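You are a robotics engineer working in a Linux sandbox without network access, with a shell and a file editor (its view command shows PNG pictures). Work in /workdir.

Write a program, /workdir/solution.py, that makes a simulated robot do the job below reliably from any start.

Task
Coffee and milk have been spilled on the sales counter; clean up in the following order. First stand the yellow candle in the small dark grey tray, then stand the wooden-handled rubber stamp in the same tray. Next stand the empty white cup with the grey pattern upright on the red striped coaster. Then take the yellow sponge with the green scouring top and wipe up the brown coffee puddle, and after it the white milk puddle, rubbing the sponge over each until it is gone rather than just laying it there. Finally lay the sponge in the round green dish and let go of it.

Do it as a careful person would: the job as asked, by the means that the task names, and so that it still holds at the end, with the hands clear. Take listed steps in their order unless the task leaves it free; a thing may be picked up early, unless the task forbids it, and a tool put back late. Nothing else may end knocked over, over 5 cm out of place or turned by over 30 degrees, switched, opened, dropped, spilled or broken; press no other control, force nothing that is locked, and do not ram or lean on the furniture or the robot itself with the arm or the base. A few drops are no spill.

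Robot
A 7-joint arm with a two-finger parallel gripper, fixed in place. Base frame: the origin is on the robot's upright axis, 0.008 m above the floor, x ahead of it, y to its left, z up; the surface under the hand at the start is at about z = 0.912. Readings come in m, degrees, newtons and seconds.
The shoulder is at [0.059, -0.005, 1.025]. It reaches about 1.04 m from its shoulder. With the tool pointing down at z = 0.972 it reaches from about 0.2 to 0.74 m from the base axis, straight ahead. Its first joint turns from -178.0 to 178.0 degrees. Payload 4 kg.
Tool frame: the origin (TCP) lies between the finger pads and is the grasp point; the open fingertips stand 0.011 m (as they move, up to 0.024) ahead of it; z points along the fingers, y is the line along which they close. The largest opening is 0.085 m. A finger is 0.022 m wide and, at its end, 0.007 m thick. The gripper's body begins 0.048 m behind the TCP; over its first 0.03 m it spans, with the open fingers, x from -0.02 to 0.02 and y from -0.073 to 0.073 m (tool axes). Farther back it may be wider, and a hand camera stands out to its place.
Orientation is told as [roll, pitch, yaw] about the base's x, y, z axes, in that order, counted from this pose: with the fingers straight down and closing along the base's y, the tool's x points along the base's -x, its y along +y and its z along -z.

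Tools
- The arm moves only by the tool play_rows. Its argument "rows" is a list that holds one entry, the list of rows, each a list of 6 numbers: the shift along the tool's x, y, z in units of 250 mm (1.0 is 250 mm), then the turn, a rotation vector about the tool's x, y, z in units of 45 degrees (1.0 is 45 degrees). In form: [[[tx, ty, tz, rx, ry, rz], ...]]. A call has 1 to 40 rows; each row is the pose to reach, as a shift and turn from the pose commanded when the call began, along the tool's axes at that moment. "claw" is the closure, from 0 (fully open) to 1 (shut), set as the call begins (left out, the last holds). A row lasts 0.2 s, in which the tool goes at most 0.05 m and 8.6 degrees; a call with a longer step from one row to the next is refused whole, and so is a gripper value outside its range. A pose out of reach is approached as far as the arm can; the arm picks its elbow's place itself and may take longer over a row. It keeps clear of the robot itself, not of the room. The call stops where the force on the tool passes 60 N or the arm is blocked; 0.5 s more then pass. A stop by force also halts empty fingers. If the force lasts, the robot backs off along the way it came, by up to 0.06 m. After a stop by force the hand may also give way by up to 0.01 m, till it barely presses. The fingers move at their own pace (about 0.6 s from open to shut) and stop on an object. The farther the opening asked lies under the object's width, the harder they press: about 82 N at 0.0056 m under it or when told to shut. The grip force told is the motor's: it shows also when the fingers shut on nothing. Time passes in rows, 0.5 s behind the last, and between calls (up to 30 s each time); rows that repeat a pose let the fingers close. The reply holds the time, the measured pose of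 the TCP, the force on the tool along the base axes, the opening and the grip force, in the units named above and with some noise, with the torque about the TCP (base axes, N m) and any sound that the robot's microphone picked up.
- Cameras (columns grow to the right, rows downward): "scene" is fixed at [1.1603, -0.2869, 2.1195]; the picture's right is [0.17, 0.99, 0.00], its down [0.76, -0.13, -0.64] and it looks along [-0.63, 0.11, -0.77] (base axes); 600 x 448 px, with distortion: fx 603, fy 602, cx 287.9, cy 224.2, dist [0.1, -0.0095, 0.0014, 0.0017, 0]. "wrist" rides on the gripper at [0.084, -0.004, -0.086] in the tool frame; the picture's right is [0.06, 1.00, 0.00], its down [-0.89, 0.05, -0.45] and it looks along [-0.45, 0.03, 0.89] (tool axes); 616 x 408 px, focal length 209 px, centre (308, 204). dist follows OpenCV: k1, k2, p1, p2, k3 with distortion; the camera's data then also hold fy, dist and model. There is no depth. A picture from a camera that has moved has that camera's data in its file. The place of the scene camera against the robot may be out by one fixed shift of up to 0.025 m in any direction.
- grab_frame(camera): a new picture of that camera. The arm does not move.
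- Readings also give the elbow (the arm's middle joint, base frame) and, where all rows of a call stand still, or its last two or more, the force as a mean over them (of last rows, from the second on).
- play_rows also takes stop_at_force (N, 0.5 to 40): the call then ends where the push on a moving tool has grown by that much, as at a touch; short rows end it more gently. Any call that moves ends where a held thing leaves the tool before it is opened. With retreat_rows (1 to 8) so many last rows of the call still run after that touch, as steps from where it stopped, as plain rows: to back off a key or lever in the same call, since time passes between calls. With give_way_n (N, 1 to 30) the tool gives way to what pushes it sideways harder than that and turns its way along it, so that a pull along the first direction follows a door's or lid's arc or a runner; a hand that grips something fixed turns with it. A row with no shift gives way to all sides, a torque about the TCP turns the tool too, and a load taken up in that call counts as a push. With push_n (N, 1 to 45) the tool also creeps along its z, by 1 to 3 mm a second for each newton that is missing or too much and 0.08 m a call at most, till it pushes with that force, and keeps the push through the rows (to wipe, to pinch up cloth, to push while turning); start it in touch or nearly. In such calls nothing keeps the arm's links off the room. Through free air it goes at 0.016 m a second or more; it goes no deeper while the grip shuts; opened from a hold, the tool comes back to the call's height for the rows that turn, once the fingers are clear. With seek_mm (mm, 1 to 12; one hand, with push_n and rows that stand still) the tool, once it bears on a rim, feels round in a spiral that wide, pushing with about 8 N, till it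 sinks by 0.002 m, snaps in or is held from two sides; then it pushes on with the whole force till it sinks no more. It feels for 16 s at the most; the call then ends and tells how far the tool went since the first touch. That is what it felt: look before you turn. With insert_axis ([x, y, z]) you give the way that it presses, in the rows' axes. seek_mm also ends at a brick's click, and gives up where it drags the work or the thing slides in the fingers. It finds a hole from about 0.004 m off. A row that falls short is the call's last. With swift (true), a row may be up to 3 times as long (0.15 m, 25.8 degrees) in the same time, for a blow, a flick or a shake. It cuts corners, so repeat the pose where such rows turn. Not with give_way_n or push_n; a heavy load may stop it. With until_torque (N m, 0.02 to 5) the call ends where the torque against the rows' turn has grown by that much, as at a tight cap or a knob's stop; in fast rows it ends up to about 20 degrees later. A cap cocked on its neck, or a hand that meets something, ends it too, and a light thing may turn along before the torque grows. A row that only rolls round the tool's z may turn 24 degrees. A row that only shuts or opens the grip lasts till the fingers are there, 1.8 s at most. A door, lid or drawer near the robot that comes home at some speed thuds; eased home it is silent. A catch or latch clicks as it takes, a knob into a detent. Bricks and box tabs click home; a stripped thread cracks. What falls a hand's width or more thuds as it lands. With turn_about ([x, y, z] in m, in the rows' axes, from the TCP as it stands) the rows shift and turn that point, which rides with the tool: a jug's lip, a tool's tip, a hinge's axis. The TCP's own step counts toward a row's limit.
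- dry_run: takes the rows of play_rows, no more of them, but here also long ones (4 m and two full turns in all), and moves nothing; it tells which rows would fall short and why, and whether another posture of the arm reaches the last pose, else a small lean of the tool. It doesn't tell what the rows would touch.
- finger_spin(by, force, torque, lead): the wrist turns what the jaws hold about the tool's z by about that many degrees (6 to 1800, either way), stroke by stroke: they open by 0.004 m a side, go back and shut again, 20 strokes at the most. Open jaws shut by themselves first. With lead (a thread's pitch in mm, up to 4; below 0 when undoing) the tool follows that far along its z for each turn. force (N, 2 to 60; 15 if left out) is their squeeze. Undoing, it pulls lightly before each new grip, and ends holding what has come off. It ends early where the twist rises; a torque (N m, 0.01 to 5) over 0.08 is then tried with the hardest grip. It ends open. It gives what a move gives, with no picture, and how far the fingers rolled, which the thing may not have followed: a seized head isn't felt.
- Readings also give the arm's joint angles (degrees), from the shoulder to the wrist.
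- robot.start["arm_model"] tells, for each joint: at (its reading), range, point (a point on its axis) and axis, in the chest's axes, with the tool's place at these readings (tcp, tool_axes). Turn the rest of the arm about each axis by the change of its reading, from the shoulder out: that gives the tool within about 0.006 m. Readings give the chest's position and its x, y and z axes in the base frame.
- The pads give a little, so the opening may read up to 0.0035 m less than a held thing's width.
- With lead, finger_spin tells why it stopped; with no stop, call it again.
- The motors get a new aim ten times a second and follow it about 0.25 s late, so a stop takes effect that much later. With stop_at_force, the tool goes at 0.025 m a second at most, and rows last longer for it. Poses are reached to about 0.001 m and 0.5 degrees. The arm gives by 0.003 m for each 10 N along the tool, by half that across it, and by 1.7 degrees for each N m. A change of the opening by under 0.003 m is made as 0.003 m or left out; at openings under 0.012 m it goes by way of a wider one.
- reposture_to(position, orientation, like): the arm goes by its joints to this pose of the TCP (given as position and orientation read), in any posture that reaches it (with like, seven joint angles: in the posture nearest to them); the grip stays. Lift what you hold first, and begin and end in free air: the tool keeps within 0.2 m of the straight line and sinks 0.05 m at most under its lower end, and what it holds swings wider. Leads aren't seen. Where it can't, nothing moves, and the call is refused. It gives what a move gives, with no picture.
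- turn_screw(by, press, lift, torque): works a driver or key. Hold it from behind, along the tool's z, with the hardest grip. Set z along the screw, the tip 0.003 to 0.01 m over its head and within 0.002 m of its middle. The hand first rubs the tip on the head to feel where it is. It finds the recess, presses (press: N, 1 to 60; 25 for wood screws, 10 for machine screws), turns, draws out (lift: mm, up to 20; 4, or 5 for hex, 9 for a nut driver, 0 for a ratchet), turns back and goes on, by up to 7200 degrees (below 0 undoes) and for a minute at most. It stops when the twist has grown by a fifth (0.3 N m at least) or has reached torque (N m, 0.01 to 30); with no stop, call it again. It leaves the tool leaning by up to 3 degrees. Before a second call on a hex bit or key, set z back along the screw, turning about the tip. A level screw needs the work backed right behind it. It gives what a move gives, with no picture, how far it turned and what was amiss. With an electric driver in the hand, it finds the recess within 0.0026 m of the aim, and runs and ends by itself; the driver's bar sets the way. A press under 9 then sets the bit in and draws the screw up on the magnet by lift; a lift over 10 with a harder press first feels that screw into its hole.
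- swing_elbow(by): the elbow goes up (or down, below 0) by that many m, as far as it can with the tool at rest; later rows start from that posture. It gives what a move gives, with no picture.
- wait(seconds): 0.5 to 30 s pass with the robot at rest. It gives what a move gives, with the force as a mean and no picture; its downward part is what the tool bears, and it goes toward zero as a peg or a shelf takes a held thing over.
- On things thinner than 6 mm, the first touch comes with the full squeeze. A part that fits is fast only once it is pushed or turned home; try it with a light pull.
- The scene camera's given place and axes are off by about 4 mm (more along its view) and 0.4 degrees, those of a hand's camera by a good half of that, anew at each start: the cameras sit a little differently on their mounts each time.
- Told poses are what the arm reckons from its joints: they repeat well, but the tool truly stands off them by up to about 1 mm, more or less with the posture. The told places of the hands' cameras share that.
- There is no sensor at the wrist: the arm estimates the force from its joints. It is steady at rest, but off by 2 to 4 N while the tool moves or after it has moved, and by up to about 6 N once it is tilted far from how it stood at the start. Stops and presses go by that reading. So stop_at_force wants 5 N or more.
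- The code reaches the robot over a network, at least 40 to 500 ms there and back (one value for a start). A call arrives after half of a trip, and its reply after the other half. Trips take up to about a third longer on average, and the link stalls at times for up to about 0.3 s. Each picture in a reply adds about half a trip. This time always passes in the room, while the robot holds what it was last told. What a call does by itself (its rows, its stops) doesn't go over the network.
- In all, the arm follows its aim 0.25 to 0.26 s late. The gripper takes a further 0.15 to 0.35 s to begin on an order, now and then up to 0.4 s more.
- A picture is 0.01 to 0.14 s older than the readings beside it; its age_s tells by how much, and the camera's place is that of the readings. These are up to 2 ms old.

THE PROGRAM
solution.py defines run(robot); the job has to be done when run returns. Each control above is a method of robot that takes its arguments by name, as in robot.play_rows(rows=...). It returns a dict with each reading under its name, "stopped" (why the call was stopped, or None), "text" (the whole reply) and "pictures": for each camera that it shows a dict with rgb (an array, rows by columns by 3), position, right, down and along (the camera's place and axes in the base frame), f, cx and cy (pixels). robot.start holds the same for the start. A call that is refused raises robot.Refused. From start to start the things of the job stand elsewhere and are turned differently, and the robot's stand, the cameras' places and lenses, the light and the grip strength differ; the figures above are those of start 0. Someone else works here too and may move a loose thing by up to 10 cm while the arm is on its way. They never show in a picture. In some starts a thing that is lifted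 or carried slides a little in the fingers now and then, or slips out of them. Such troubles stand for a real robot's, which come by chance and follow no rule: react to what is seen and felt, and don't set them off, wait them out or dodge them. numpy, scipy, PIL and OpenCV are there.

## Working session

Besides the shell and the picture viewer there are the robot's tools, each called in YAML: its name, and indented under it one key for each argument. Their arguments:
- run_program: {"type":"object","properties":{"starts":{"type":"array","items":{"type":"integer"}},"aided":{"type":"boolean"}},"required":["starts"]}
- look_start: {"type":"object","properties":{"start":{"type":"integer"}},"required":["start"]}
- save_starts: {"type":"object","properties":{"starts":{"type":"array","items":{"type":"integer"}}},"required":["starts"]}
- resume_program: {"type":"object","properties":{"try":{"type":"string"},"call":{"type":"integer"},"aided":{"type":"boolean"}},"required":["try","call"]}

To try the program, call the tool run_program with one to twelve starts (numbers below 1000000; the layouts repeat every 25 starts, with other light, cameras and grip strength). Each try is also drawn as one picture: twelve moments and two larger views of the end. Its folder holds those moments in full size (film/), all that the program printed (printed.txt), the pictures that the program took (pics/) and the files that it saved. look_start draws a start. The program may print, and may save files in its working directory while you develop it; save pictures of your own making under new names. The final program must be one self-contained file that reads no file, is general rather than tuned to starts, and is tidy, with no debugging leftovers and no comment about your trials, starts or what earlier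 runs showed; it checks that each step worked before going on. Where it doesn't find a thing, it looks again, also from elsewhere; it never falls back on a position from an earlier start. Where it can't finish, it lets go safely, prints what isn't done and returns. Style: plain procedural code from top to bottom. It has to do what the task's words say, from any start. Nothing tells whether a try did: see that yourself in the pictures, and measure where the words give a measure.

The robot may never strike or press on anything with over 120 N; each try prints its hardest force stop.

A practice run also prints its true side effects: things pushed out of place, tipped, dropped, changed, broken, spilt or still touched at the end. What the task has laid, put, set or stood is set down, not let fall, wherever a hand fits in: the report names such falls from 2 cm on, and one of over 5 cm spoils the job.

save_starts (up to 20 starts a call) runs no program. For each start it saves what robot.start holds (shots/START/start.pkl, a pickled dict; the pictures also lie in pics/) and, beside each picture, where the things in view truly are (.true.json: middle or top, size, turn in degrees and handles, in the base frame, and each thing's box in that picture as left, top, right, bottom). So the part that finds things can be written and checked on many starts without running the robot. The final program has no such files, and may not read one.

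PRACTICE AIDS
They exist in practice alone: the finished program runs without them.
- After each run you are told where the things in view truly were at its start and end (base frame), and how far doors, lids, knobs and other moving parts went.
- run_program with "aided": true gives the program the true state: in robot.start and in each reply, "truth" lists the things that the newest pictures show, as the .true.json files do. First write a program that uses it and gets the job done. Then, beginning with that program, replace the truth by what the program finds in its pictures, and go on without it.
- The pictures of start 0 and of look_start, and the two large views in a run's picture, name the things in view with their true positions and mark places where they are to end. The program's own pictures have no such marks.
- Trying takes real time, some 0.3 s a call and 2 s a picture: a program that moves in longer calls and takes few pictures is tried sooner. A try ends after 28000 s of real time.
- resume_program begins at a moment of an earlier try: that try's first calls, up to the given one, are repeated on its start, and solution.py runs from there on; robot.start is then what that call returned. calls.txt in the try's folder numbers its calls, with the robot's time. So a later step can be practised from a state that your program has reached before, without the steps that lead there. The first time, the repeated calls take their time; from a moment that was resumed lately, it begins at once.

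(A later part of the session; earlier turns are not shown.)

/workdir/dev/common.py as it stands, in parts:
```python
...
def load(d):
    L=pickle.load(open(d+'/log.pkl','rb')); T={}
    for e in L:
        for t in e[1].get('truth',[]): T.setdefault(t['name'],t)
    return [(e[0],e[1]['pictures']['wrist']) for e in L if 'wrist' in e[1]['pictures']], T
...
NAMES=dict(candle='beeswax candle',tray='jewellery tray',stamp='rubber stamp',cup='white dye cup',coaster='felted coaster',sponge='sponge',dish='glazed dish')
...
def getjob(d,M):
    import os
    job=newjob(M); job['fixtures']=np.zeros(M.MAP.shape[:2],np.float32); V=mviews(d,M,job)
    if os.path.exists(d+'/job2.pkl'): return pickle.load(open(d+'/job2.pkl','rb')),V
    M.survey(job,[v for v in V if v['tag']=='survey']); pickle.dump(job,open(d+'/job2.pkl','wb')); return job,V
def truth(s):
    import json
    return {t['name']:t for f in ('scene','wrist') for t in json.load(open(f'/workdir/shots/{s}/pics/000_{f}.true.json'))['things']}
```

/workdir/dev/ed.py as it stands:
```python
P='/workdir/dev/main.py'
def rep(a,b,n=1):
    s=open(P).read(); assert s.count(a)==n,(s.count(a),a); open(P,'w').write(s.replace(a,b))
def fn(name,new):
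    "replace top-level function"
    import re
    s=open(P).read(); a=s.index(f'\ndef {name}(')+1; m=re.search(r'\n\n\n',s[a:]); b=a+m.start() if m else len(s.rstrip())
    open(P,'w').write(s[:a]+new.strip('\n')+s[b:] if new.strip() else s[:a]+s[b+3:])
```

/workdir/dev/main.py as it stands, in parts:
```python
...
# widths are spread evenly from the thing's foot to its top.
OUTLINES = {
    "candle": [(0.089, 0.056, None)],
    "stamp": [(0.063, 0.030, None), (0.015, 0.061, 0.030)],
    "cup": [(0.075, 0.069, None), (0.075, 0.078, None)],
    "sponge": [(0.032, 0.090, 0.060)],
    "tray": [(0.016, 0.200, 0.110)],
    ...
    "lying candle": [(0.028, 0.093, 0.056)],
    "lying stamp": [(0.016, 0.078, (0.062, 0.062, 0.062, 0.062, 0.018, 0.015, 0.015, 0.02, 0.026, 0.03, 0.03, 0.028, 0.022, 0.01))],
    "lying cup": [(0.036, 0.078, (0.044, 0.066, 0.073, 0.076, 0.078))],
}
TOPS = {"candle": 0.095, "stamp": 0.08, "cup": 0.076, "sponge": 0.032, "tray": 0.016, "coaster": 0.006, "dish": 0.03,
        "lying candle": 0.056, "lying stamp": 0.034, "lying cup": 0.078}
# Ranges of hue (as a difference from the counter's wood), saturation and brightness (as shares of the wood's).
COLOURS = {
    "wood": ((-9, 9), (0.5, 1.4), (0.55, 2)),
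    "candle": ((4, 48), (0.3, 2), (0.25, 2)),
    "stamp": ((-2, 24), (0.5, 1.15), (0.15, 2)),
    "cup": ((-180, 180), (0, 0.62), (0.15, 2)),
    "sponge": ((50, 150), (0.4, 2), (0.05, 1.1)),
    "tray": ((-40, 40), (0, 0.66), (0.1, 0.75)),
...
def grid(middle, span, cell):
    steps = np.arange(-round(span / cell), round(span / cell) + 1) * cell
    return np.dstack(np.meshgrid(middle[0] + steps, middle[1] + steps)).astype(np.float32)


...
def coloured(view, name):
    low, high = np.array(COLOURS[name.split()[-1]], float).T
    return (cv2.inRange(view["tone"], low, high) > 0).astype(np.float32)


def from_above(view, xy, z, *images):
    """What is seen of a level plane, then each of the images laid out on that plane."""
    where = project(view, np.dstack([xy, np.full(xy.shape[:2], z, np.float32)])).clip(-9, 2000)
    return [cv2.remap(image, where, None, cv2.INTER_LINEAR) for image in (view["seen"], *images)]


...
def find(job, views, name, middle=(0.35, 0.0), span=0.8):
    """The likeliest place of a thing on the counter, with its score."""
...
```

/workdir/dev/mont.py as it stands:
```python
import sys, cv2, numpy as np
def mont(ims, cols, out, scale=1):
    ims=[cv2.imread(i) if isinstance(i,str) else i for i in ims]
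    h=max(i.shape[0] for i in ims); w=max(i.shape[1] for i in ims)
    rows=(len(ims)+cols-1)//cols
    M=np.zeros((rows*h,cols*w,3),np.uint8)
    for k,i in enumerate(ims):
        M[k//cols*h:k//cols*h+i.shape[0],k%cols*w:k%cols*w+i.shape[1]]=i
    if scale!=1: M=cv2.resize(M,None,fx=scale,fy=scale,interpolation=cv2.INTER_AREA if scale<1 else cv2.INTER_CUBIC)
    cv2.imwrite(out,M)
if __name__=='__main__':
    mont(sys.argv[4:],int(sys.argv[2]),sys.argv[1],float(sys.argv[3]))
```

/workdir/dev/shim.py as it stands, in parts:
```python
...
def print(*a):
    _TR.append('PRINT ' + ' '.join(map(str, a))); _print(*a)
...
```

View /workdir/dev/b.png

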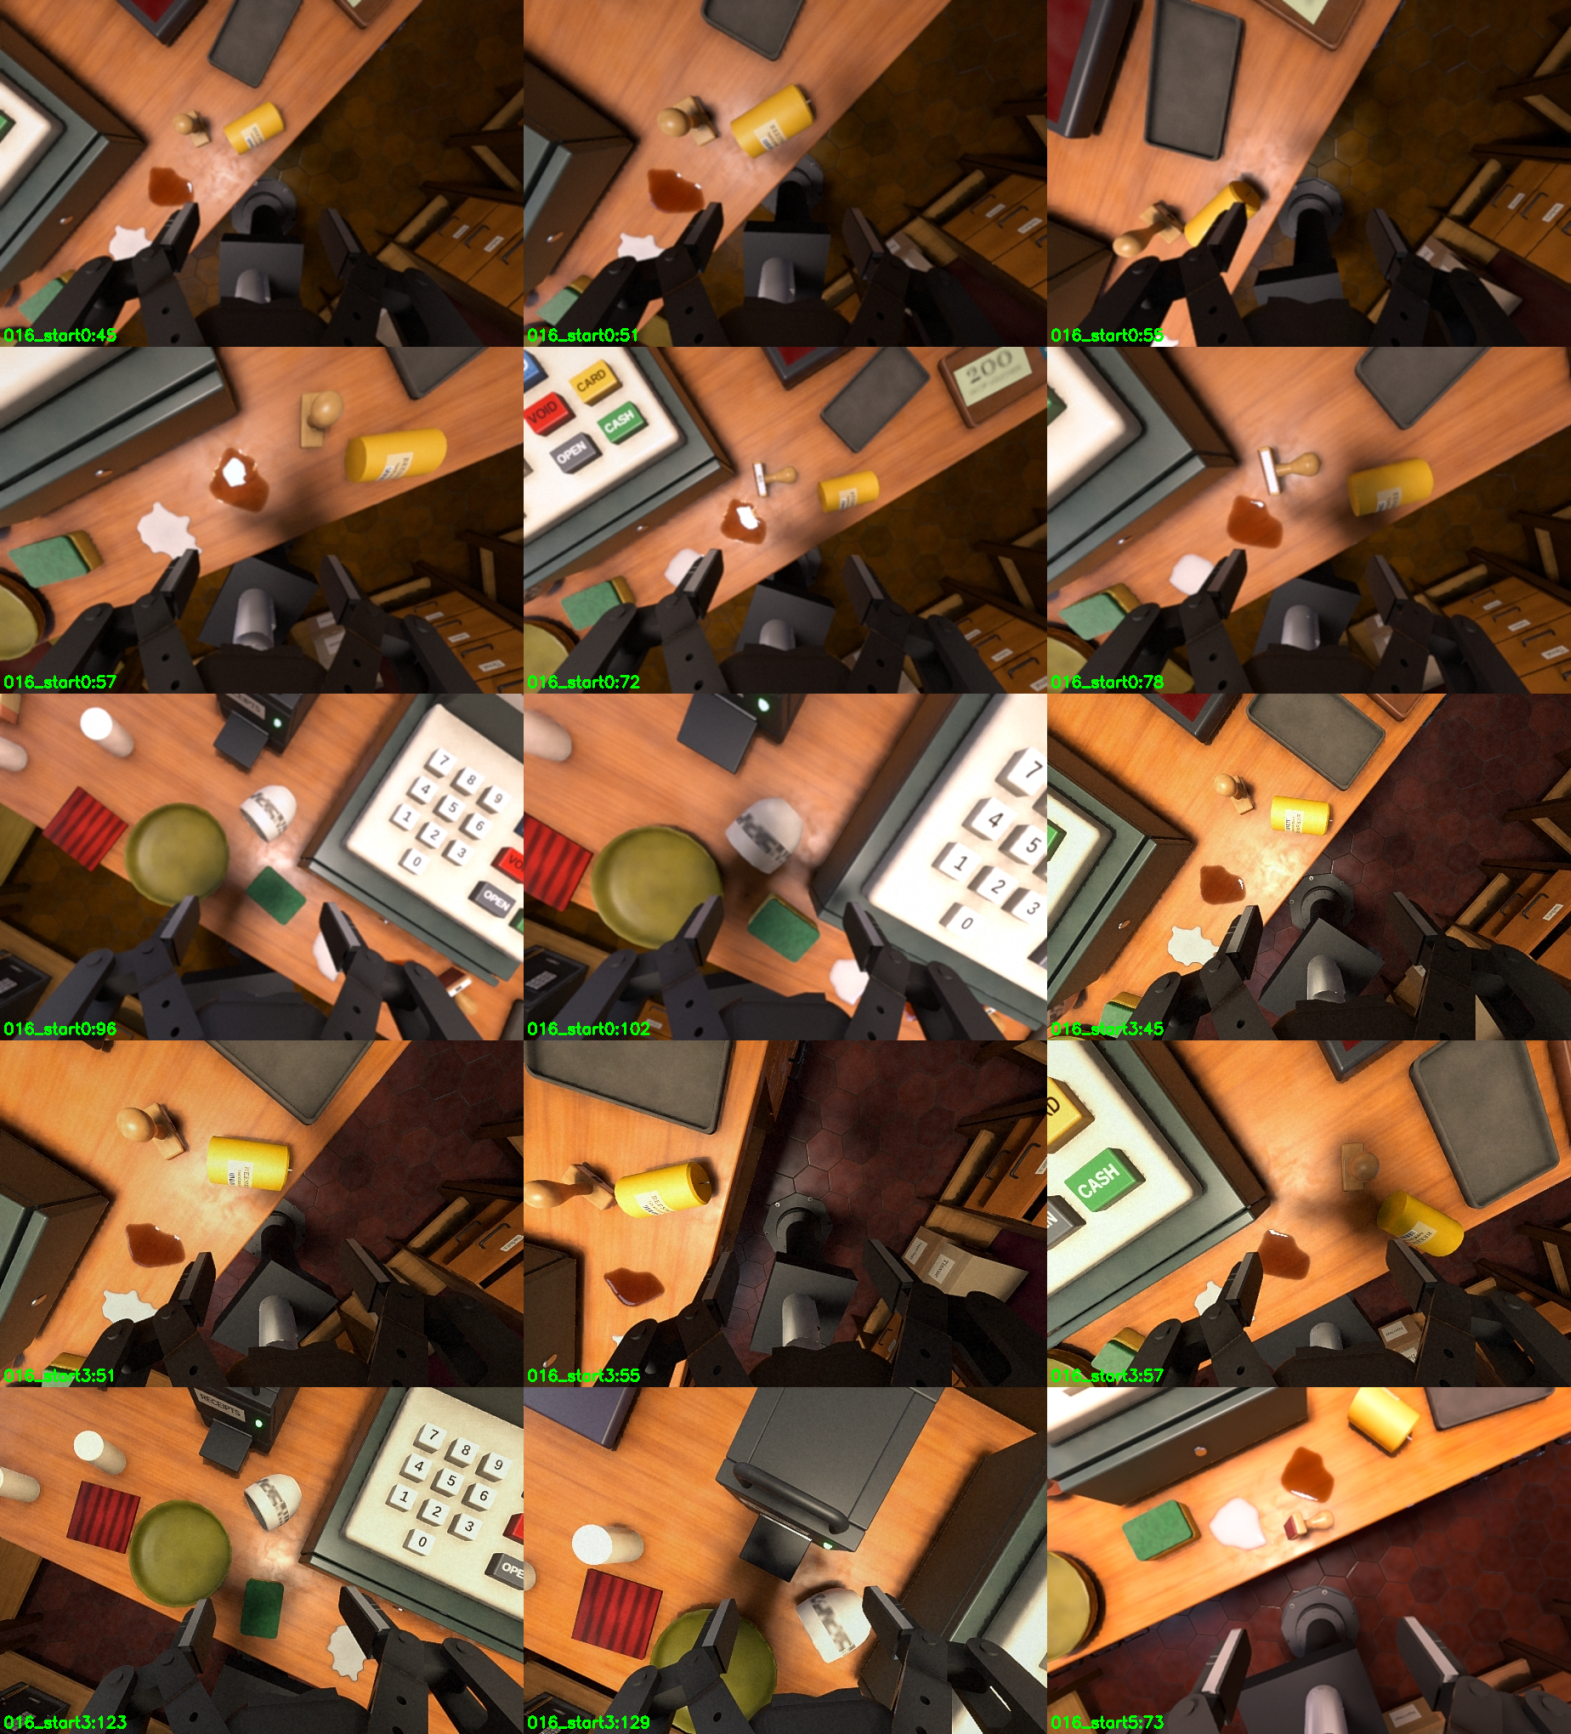

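View /workdir/dev/a.png

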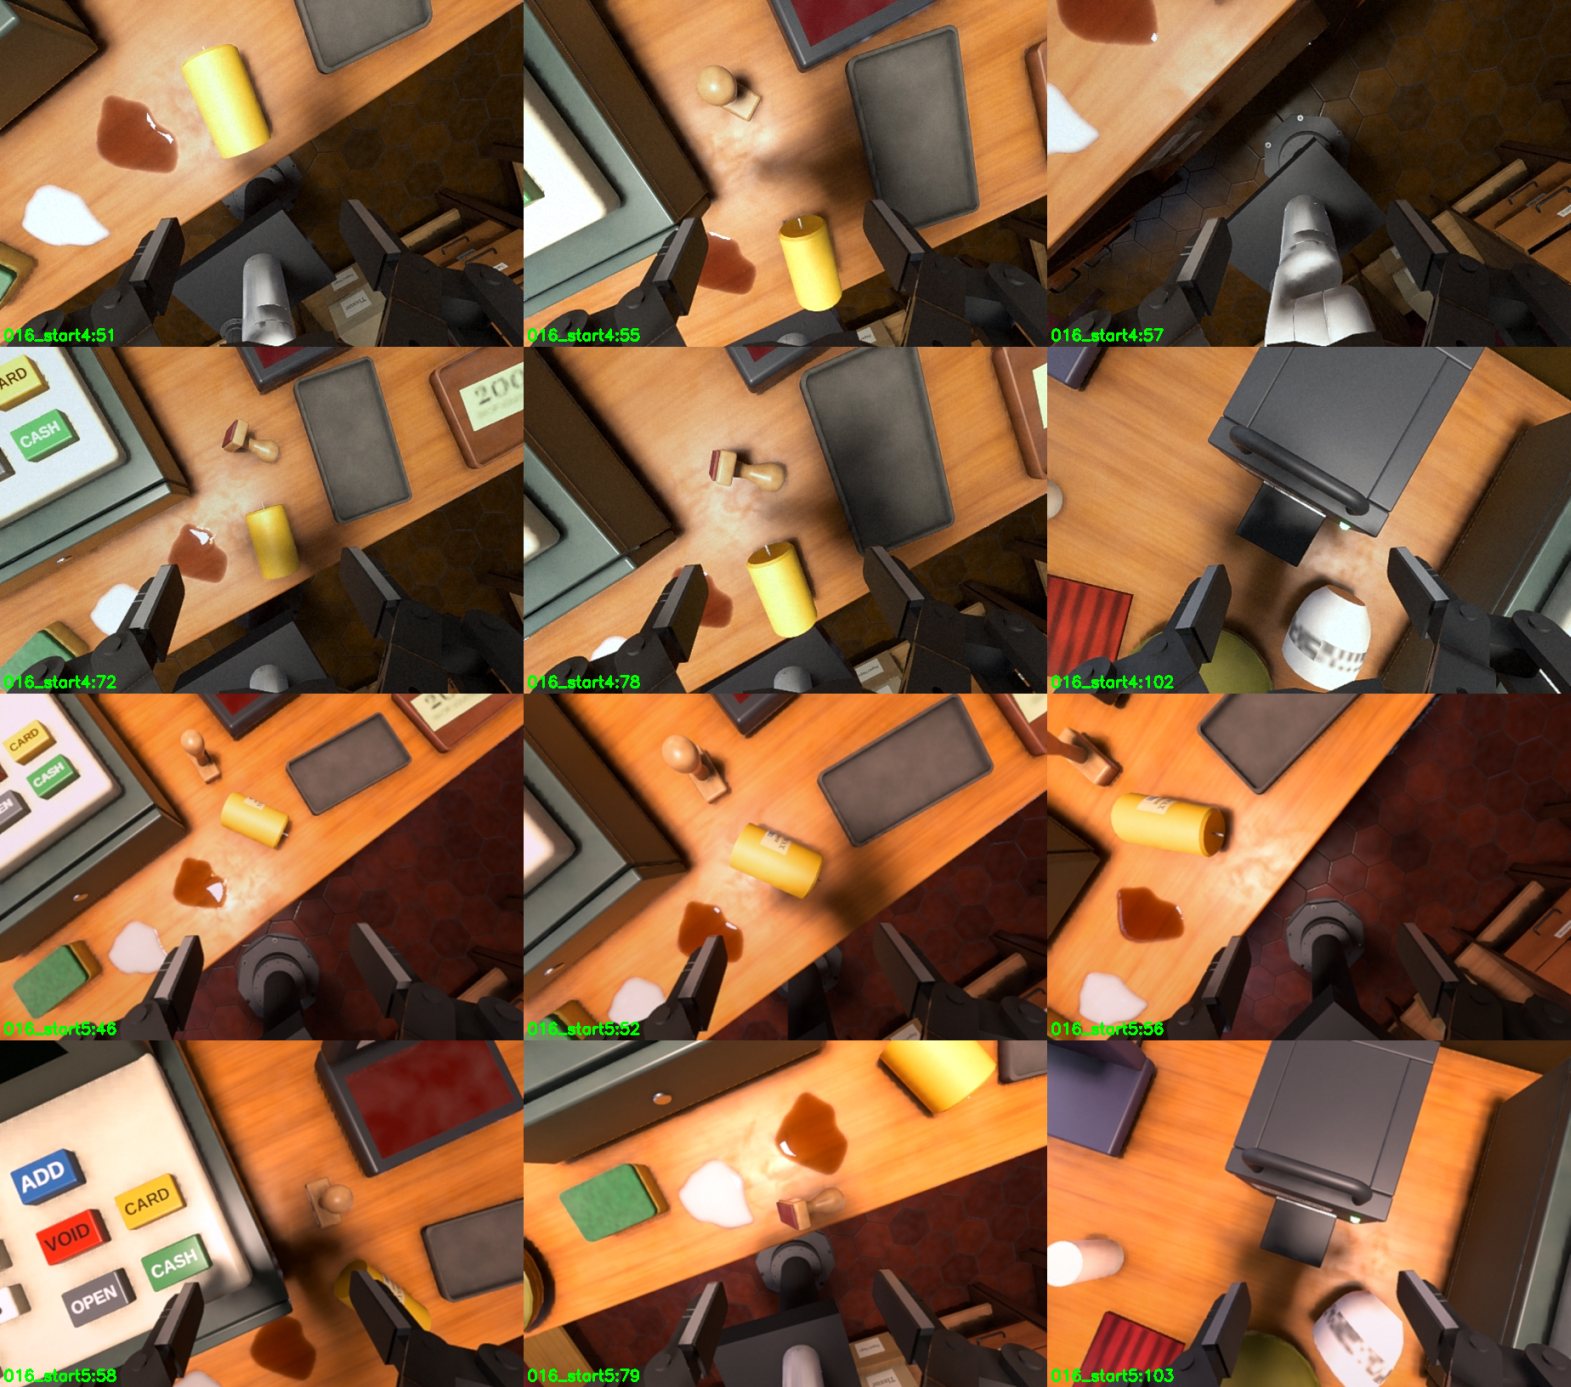

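```bash
cd /workdir && cat > dev/t13.py <<'E'
from common import *
import main as M
C={0:dict(candle=((.07,-.437),[45,47,49],[51,53]),stamp=((.194,-.422),[72,74,76],[78,80]),cup=((.578,-.107),[96,98,100],[102,104])),
3:dict(candle=((.349,-.322),[45,47,49],[51,53]),cup=((.584,.241),[123,125,127],[129,131])),
4:dict(candle=((.399,-.189),[45,47,49],[51,53]),stamp=((.524,-.234),[72,74,76],[78,80]),cup=((.582,.304),[96,98,100],[102,104])),
5:dict(candle=((.582,-.283),[46,48,50],[52,54]),stamp=((.475,-.129),[73,75,77],[79,81]),cup=((.65,.246),[97,99,101],[103,105]))}
if __name__=='__main__':
  ims=[]
  for s in C:
    job,V=getjob(f'/workdir/runs/016_start{s}',M); B={v['call']:v for v in V}
    for n,(xy,a,b) in C[s].items():
        for c in (a[0],b[0]):
            g=M.grid(xy,.07,.0005); z=job['counter']+M.OUTLINES['lying '+n][0][0]
            im=M.from_above(B[c],g,z,np.ascontiguousarray(B[c]['rgb'][...,::-1]))[1]; cv2.putText(im,f'{s}:{c}',(4,20),0,.6,(0,255,0),2)
            for k in range(0,281,20): im[k,:6]=0; im[:6,k]=0
            ims.append(im)
  mont(ims,6,'/workdir/dev/a.png',1)
E
cd dev && python3 t13.py
```

```text
(no output)
```

View /workdir/dev/a.png

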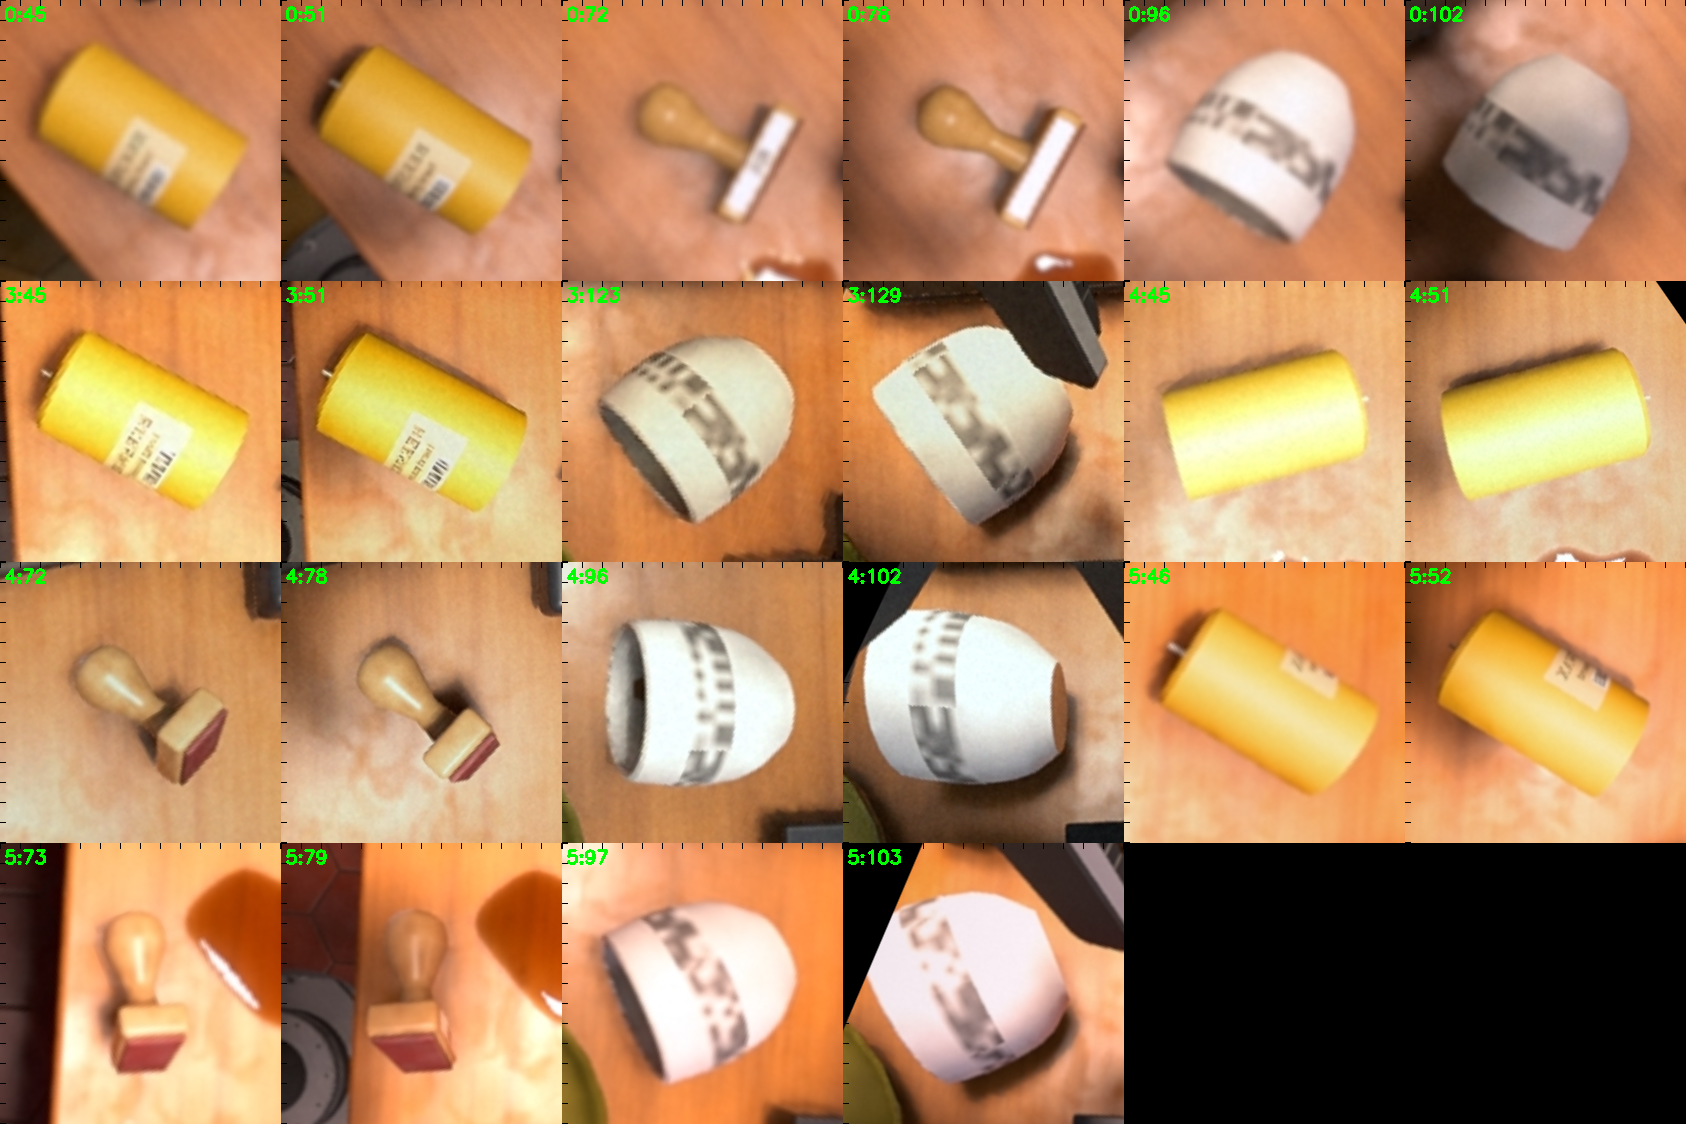

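```bash
cd /workdir && for s in 0 3 4 5; do grep -E "claw" runs/016_start$s/trace.txt | tail -5 | cut -c1-150; done; sed -n '/^85 /,/^96 /p' runs/016_start0/trace.txt | cut -c1-190; cd dev; python3 -c "
from common import *
for s in range(0,30,2):
    T=truth(s); print(s,[T[NAMES[n]].get('size') for n in ('candle','stamp','cup','sponge') if NAMES[n] in T])
L=pickle.load(open('/workdir/runs/016_start4/rec.pkl','rb'))
for t in L[-1][2]['truth']+L[78][2]['truth']:
    if t['name'] in NAMES.values(): print(t)
"
```

```text
70 play {claw=0.000} t181.1 [0.183,-0.436,1.021] [0,-25,33] F[0.1,0.5,-1.2] w0.0852 g0.0  
83 play {claw=0.000} t206.4 [0.449,-0.085,1.136] [0,24,168] F[-0.5,0.7,0.0] w0.0852 g0.1  
87 play {claw=0.247} t217.2 [0.558,-0.11,0.975] [0,45,93] F[0.5,0.5,3.3] w0.0772 g81.5  
92 play {claw=0.000} t235.1 [0.574,-0.094,0.959] [0,-25,-57] F[0.4,0.9,1.7] w0.0852 g0.1  
94 play {claw=0.000} t238.7 [0.573,-0.094,1.024] [0,-25,-57] F[0.9,0.8,-0.9] w0.0852 g0.0  
106 play {claw=0.341} t301.4 [0.432,-0.296,0.993] [0,45,-174] F[0.3,-2.1,0.8] w0.0564 g0.1  
110 play {claw=0.000} t310.0 [0.444,0.182,1.148] [0,26,-154] F[1.9,-2.3,1.7] w0.0852 g0.0  
114 play {claw=0.247} t323.7 [0.55,0.232,0.988] [0,45,130] F[2.1,-1.5,2.2] w0.0764 g41.2  
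119 play {claw=0.000} t342.3 [0.564,0.256,0.958] [0,-25,-35] F[0.3,-0.8,3.0] w0.0852 g0.0  
121 play {claw=0.000} t345.7 [0.563,0.256,1.023] [0,-25,-35] F[2.0,-0.6,0.9] w0.0852 g0.1  
70 play {claw=0.000} t167.1 [0.519,-0.222,1.047] [0,-25,36] F[0.7,1.2,-1.0] w0.0848 g0.1  
83 play {claw=0.000} t189.8 [0.468,0.218,1.145] [0,27,-152] F[-0.2,0.8,-1.3] w0.0848 g0.0  
87 play {claw=0.247} t199.4 [0.577,0.275,0.99] [0,45,133] F[2.2,1.8,0.1] w0.0769 g85.9  
92 play {claw=0.000} t216.4 [0.564,0.3,0.975] [0,-25,0] F[1.3,1.4,-0.7] w0.0853 g0.0  
94 play {claw=0.000} t219.6 [0.564,0.3,1.04] [0,-25,0] F[1.6,0.7,-2.9] w0.0853 g0.1  
71 play {claw=0.000} t166.4 [0.475,-0.126,1.036] [0,-25,91] F[1.0,-1.2,1.0] w0.0853 g0.1  
84 play {claw=0.000} t187.3 [0.574,0.187,1.13] [0,31,-160] F[-1.1,-0.4,-1.4] w0.0853 g0.0  
88 play {claw=0.247} t195.6 [0.701,0.234,0.98] [0,45,170] F[-1.3,-1.4,2.1] w0.0724 g76.3  
93 play {claw=0.000} t212.3 [0.642,0.248,0.966] [0,-25,-24] F[-1.1,0.5,1.5] w0.0853 g0.1  
95 play {claw=0.000} t215.4 [0.641,0.248,1.03] [0,-25,-24] F[-0.5,-0.2,0.0] w0.0853 g0.0  
85 grab {camera=wrist}
   refine cup -> {shape=cup xy=[0.557, -0.111] yaw=0.000 scale=1.000 score=0.475}
86 play {stop_at_force=9} t214.9 [0.558,-0.11,0.974] [0,45,92] F[0.9,-0.2,2.2] w0.0852 g0.0  
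87 play {claw=0.247} t217.2 [0.558,-0.11,0.975] [0,45,93] F[0.5,0.5,3.3] w0.0772 g81.5  
88 play {} t222.9 [0.592,-0.102,1.003] [0,-6,-113] F[0.6,0.1,-0.5] w0.0772 g82.0  
89 play {} t225.4 [0.574,-0.093,0.992] [0,-25,-57] F[-0.5,0.0,0.0] w0.0772 g81.4  
90 play {stop_at_force=6} t231.4 [0.574,-0.094,0.959] [0,-26,-57] F[-0.6,0.7,0.7] w0.0772 g82.0 stopped in row 26: the force on the tool changed by as much as was ask 
91 play {stop_at_force=6} t233.1 [0.574,-0.092,0.959] [0,-26,-57] F[0.0,0.9,1.1] w0.0772 g81.8 stopped in row 4: the force on the tool changed by as much as was aske 
92 play {claw=0.000} t235.1 [0.574,-0.094,0.959] [0,-25,-57] F[0.4,0.9,1.7] w0.0852 g0.1  
93 play {} t237.1 [0.573,-0.094,1.024] [0,-25,-57] F[0.8,0.8,-0.8] w0.0852 g0.1  
94 play {claw=0.000} t238.7 [0.573,-0.094,1.024] [0,-25,-57] F[0.9,0.8,-0.9] w0.0852 g0.0  
95 play {} t244.0 [0.462,-0.073,1.137] [0,24,169] F[-0.6,-0.4,-0.4] w0.0852 g0.0  
96 grab {camera=wrist}
0 [[0.056, 0.056, 0.09], [0.062, 0.032, 0.078], [0.078, 0.078, 0.075], None]
2 [[0.056, 0.056, 0.09], [0.062, 0.032, 0.078], [0.078, 0.078, 0.075], None]
4 [[0.056, 0.056, 0.09], [0.062, 0.032, 0.078], [0.078, 0.078, 0.075], None]
6 [[0.056, 0.056, 0.09], [0.062, 0.032, 0.078], [0.078, 0.078, 0.075], None]
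8 [[0.056, 0.056, 0.09], [0.062, 0.032, 0.078], [0.078, 0.078, 0.075], None]
10 [[0.056, 0.056, 0.09], [0.062, 0.032, 0.078], [0.078, 0.078, 0.075], None]
12 [[0.056, 0.056, 0.09], [0.062, 0.032, 0.078], [0.078, 0.078, 0.075], None]
14 [[0.056, 0.056, 0.09], [0.062, 0.032, 0.078], [0.078, 0.078, 0.075], None]
16 [[0.056, 0.056, 0.09], [0.062, 0.032, 0.078], [0.078, 0.078, 0.075], None]
18 [[0.056, 0.056, 0.09], [0.062, 0.032, 0.078], [0.078, 0.078, 0.075], None]
20 [[0.056, 0.056, 0.09], [0.062, 0.032, 0.078], [0.078, 0.078, 0.075], None]
22 [[0.056, 0.056, 0.09], [0.062, 0.032, 0.078], [0.078, 0.078, 0.075], None]
24 [[0.056, 0.056, 0.09], [0.062, 0.032, 0.078], [0.078, 0.078, 0.075], None]
26 [[0.056, 0.056, 0.09], [0.062, 0.032, 0.078], [0.078, 0.078, 0.075], None]
28 [[0.056, 0.056, 0.09], [0.062, 0.032, 0.078], [0.078, 0.078, 0.075], None]
{'name': 'beeswax candle', 'centre': [0.399, -0.189, 0.955], 'size': [0.056, 0.056, 0.09], 'yaw': 75.0, 'tilt': 90, 'foot_top_z': [0.916, 0.994]}
{'name': 'jewellery tray', 'centre': [0.458, -0.363, 0.936], 'size': [0.216, 0.119, 0.017], 'yaw': -12.0, 'tilt': 0, 'foot_top_z': [0.927, 0.944]}
{'name': 'rubber stamp', 'centre': [0.524, -0.234, 0.949], 'size': [0.062, 0.032, 0.078], 'yaw': -138.0, 'tilt': 108, 'foot_top_z': [0.908, 0.991], 'handles': [[0.508, -0.248, 0.943]]}
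{'name': 'white dye cup', 'centre': [0.582, 0.304, 0.961], 'size': [0.078, 0.078, 0.075], 'yaw': 91.0, 'tilt': 87, 'foot_top_z': [0.908, 1.014]}
{'name': 'felted coaster', 'centre': [0.439, 0.559, 0.93], 'size': [0.11, 0.11, 0.006], 'yaw': -168.0, 'tilt': 0, 'foot_top_z': [0.927, 0.933]}
{'name': 'sponge', 'centre': [0.416, 0.182, 0.943], 'corners': [[0.398, 0.131, 0.944], [0.456, 0.145, 0.93], [0.435, 0.233, 0.93], [0.377, 0.219, 0.93]], 'top_z': 0.959}
{'name': 'glazed dish', 'centre': [0.436, 0.396, 0.942], 'size': [0.182, 0.182, 0.03], 'yaw': 175.0, 'tilt': 0, 'foot_top_z': [0.927, 0.957]}
{'name': 'beeswax candle', 'centre': [0.399, -0.189, 0.955], 'size': [0.056, 0.056, 0.09], 'yaw': 75.0, 'tilt': 90, 'foot_top_z': [0.916, 0.994]}
{'name': 'jewellery tray', 'centre': [0.458, -0.363, 0.936], 'size': [0.216, 0.119, 0.017], 'yaw': -12.0, 'tilt': 0, 'foot_top_z': [0.927, 0.944]}
{'name': 'rubber stamp', 'centre': [0.524, -0.234, 0.949], 'size': [0.062, 0.032, 0.078], 'yaw': -138.0, 'tilt': 108, 'foot_top_z': [0.908, 0.991], 'handles': [[0.508, -0.248, 0.943]]}
{'name': 'white dye cup', 'centre': [0.579, 0.276, 0.965], 'size': [0.078, 0.078, 0.075], 'yaw': -174.0, 'tilt': 0, 'foot_top_z': [0.927, 1.002]}
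{'name': 'felted coaster', 'centre': [0.439, 0.559, 0.93], 'size': [0.11, 0.11, 0.006], 'yaw': -168.0, 'tilt': 0, 'foot_top_z': [0.927, 0.933]}
{'name': 'sponge', 'centre': [0.416, 0.182, 0.943], 'corners': [[0.398, 0.131, 0.944], [0.456, 0.145, 0.93], [0.435, 0.233, 0.93], [0.377, 0.219, 0.93]], 'top_z': 0.959}
{'name': 'glazed dish', 'centre': [0.436, 0.396, 0.942], 'size': [0.182, 0.182, 0.03], 'yaw': 175.0, 'tilt': 0, 'foot_top_z': [0.927, 0.957]}
```

```bash
cd /workdir/dev && python3 - <<'E'
from ed import *
rep('''    "lying stamp": [(0.016, 0.078, (0.062, 0.062, 0.062, 0.062, 0.018, 0.015, 0.015, 0.02, 0.026, 0.03, 0.03, 0.028, 0.022, 0.01))],
    "lying cup": [(0.036, 0.078, (0.044, 0.066, 0.073, 0.076, 0.078))],
''','''    "lying stamp": [(0.016, 0.078, (0.063,) * 4 + HANDLE)],
    "propped stamp": [(0.022, 0.076, (0.034,) * 4 + HANDLE)],
    "lying cup": [(0.034, 0.080, (0.040, 0.068, 0.079, 0.080, 0.074))],
''')
rep('''OUTLINES = {
''','''HANDLE = (0.015, 0.013, 0.016, 0.021, 0.026, 0.030, 0.031, 0.029, 0.023, 0.008)
OUTLINES = {
''')
rep('"lying stamp": 0.034, "lying cup": 0.078}','"lying stamp": 0.034, "propped stamp": 0.06, "lying cup": 0.075}')
rep('''    "sponge": ((50, 150)''','''    "lying cup": ((-180, 180), (0, 0.62), (0.55, 2)),
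    "sponge": ((50, 150)''')
rep('np.array(COLOURS[name.split()[-1]], float).T','np.array(COLOURS.get(name, COLOURS[name.split()[-1]]), float).T')
E
sed -n '/^def look_down_on/,/^def look_round/p' main.py
cat > t14.py <<'E'
from t13 import *
def f(r,xy): return f"{r['shape'][:4]} {r['score']:.2f} d{np.round((r['xy']-xy)*1000)} y{r['yaw']:.0f}"
for s in C:
    job,V=getjob(f'/workdir/runs/016_start{s}',M); B={v['call']:v for v in V}
    for n,(xy,a,b) in C[s].items():
        xy=np.array(xy); print(s,n)
        for cs in (a[:1],a[:2],a[1:],a,b):
            print('   ',cs,' | '.join(f(M.find(job,[B[c] for c in cs],sh,xy,.2),xy) for sh in M.OUTLINES if sh.endswith(n)))
E
python3 t14.py
```

```text
def look_down_on(job, xy):
    """Take a picture with the camera straight over a place on the counter."""
    pose = around(bearing(xy), 0, 0, np.interp(radius(xy), (0.45, 0.8), (10, 30)))
    pose[:3] = [*xy, job["counter"] + 0.26] - tool_axes(pose) @ CAMERA_IN_HAND
    return look_from(job, pose)


def look_round(job, xy):
0 candle
    [45] cand 0.23 d[-12.   5.] y0 | lyin 0.50 d[ 0. -2.] y33
    [45, 47] cand 0.16 d[21. 18.] y0 | lyin 0.44 d[ 0. -2.] y33
    [47, 49] cand 0.16 d[-26.   1.] y0 | lyin 0.34 d[ 2. -2.] y33
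    [45, 47, 49] cand 0.16 d[-20.   1.] y0 | lyin 0.38 d[ 0. -2.] y33
    [51, 53] cand 0.18 d[ 81. 179.] y0 | lyin 0.37 d[ 2. -0.] y33
0 stamp
    [72] stam 0.28 d[-120.   -2.] y24 | lyin 0.42 d[-1. -2.] y208 | prop 0.41 d[-1. -2.] y207
    [72, 74] stam 0.21 d[-119.   -4.] y18 | lyin 0.36 d[-1. -1.] y207 | prop 0.35 d[-1. -2.] y204
    [74, 76] stam 0.17 d[-32.  -9.] y164 | lyin 0.34 d[ 1. -2.] y208 | prop 0.32 d[-3.  0.] y216
    [72, 74, 76] stam 0.17 d[-118.   -1.] y26 | lyin 0.35 d[-1. -2.] y207 | prop 0.35 d[-1. -2.] y204
    [78, 80] stam 0.12 d[ 40. 178.] y58 | lyin 0.34 d[ 0. -2.] y207 | prop 0.34 d[-0. -2.] y206
0 cup
    [96] cup 0.29 d[-5.  2.] y0 | lyin 0.56 d[ 8. -5.] y122
    [96, 98] cup 0.25 d[-4.  4.] y0 | lyin 0.46 d[ 7. -5.] y122
    [98, 100] cup 0.25 d[-7. -4.] y0 | lyin 0.46 d[ 6. -0.] y122
    [96, 98, 100] cup 0.23 d[-6.  1.] y0 | lyin 0.45 d[ 6. -0.] y122
    [102, 104] cup 0.22 d[3. 4.] y0 | lyin 0.40 d[ 1. -0.] y122
3 candle
    [45] cand 0.17 d[-27. 105.] y0 | lyin 0.46 d[2. 0.] y28
    [45, 47] cand 0.16 d[-19.   7.] y0 | lyin 0.35 d[0. 0.] y28
    [47, 49] cand 0.12 d[  56. -144.] y0 | lyin 0.25 d[6. 2.] y28
    [45, 47, 49] cand 0.12 d[-24.   0.] y0 | lyin 0.29 d[2. 0.] y28
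    [51, 53] cand 0.18 d[  9. -92.] y0 | lyin 0.35 d[0. 0.] y28
3 cup
    [123] cup 0.23 d[134.  81.] y0 | lyin 0.51 d[ 8. -3.] y143
    [123, 125] cup 0.22 d[140.  83.] y0 | lyin 0.39 d[ 8. -4.] y144
    [125, 127] cup 0.21 d[137.  91.] y0 | lyin 0.42 d[ 3. -1.] y142
    [123, 125, 127] cup 0.21 d[136.  83.] y0 | lyin 0.41 d[ 3. -1.] y142
    [129, 131] cup 0.24 d[ 7. 13.] y0 | lyin 0.33 d[-1. -8.] y146
4 candle
    [45] cand 0.15 d[-17.   3.] y0 | lyin 0.50 d[-0. -0.] y167
    [45, 47] cand 0.13 d[15. 15.] y0 | lyin 0.51 d[-0.  2.] y166
    [47, 49] cand 0.10 d[13.  9.] y0 | lyin 0.43 d[-0.  2.] y164
    [45, 47, 49] cand 0.10 d[13.  9.] y0 | lyin 0.45 d[-0.  2.] y164
    [51, 53] cand 0.10 d[14. 16.] y0 | lyin 0.39 d[-0.  2.] y166
4 stamp
    [72] stam 0.17 d[-96. -25.] y98 | lyin 0.24 d[189.  44.] y-3 | prop 0.34 d[-5.  0.] y214
    [72, 74] stam 0.15 d[-95.  44.] y7 | lyin 0.23 d[191.  73.] y186 | prop 0.26 d[-5.  0.] y214
    [74, 76] stam 0.13 d[136.  49.] y96 | lyin 0.21 d[187.  44.] y277 | prop 0.24 d[179.  37.] y83
    [72, 74, 76] stam 0.12 d[-172.  200.] y92 | lyin 0.21 d[190.  46.] y-2 | prop 0.25 d[-5. -1.] y214
    [78, 80] stam 0.17 d[136.  44.] y94 | lyin 0.26 d[-139.  195.] y136 | prop 0.26 d[160.  37.] y80
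4 cup
    [96] cup 0.24 d[50. 78.] y0 | lyin 0.47 d[5. 1.] y183
    [96, 98] cup 0.19 d[50. 78.] y0 | lyin 0.44 d[5. 1.] y184
    [98, 100] cup 0.20 d[-147. -209.] y0 | lyin 0.39 d[3. 1.] y183
    [96, 98, 100] cup 0.21 d[-147. -209.] y0 | lyin 0.39 d[4. 1.] y183
    [102, 104] cup 0.27 d[16. 21.] y0 | lyin 0.27 d[-4.  1.] y356
5 candle
    [46] cand 0.17 d[-38.   0.] y0 | lyin 0.43 d[4. 2.] y33
    [46, 48] cand 0.12 d[-29.   5.] y0 | lyin 0.34 d[ 2. -0.] y32
    [48, 50] cand 0.13 d[-4. 29.] y0 | lyin 0.23 d[0. 0.] y32
    [46, 48, 50] cand 0.12 d[-33.  -4.] y0 | lyin 0.23 d[4. 2.] y34
    [52, 54] cand 0.09 d[-10.  -7.] y0 | lyin 0.33 d[ 0. -2.] y30
5 stamp
    [73] stam 0.13 d[ -3. -12.] y86 | lyin 0.24 d[200. -83.] y214 | prop 0.25 d[194. -80.] y214
    [73, 75] stam 0.14 d[155. -79.] y157 | lyin 0.25 d[205. -89.] y196 | prop 0.25 d[199. -81.] y206
    [75, 77] stam 0.19 d[ 139. -146.] y42 | lyin 0.23 d[206. -92.] y196 | prop 0.23 d[ 117. -181.] y188
    [73, 75, 77] stam 0.18 d[ 139. -146.] y42 | lyin 0.24 d[206. -91.] y193 | prop 0.23 d[199. -83.] y204
    [79, 81] stam 0.16 d[ 116. -150.] y26 | lyin 0.21 d[ 152. -161.] y308 | prop 0.21 d[ 150. -154.] y316
5 cup
    [97] cup 0.27 d[-15.  -3.] y0 | lyin 0.52 d[ 7. -1.] y157
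    [97, 99] cup 0.24 d[-134. -195.] y0 | lyin 0.42 d[ 7. -1.] y157
    [99, 101] cup 0.22 d[166.  95.] y0 | lyin 0.40 d[3. 0.] y158
    [97, 99, 101] cup 0.20 d[167.  91.] y0 | lyin 0.39 d[3. 0.] y158
    [103, 105] cup 0.25 d[11. 20.] y0 | lyin 0.30 d[-7. -7.] y156
```

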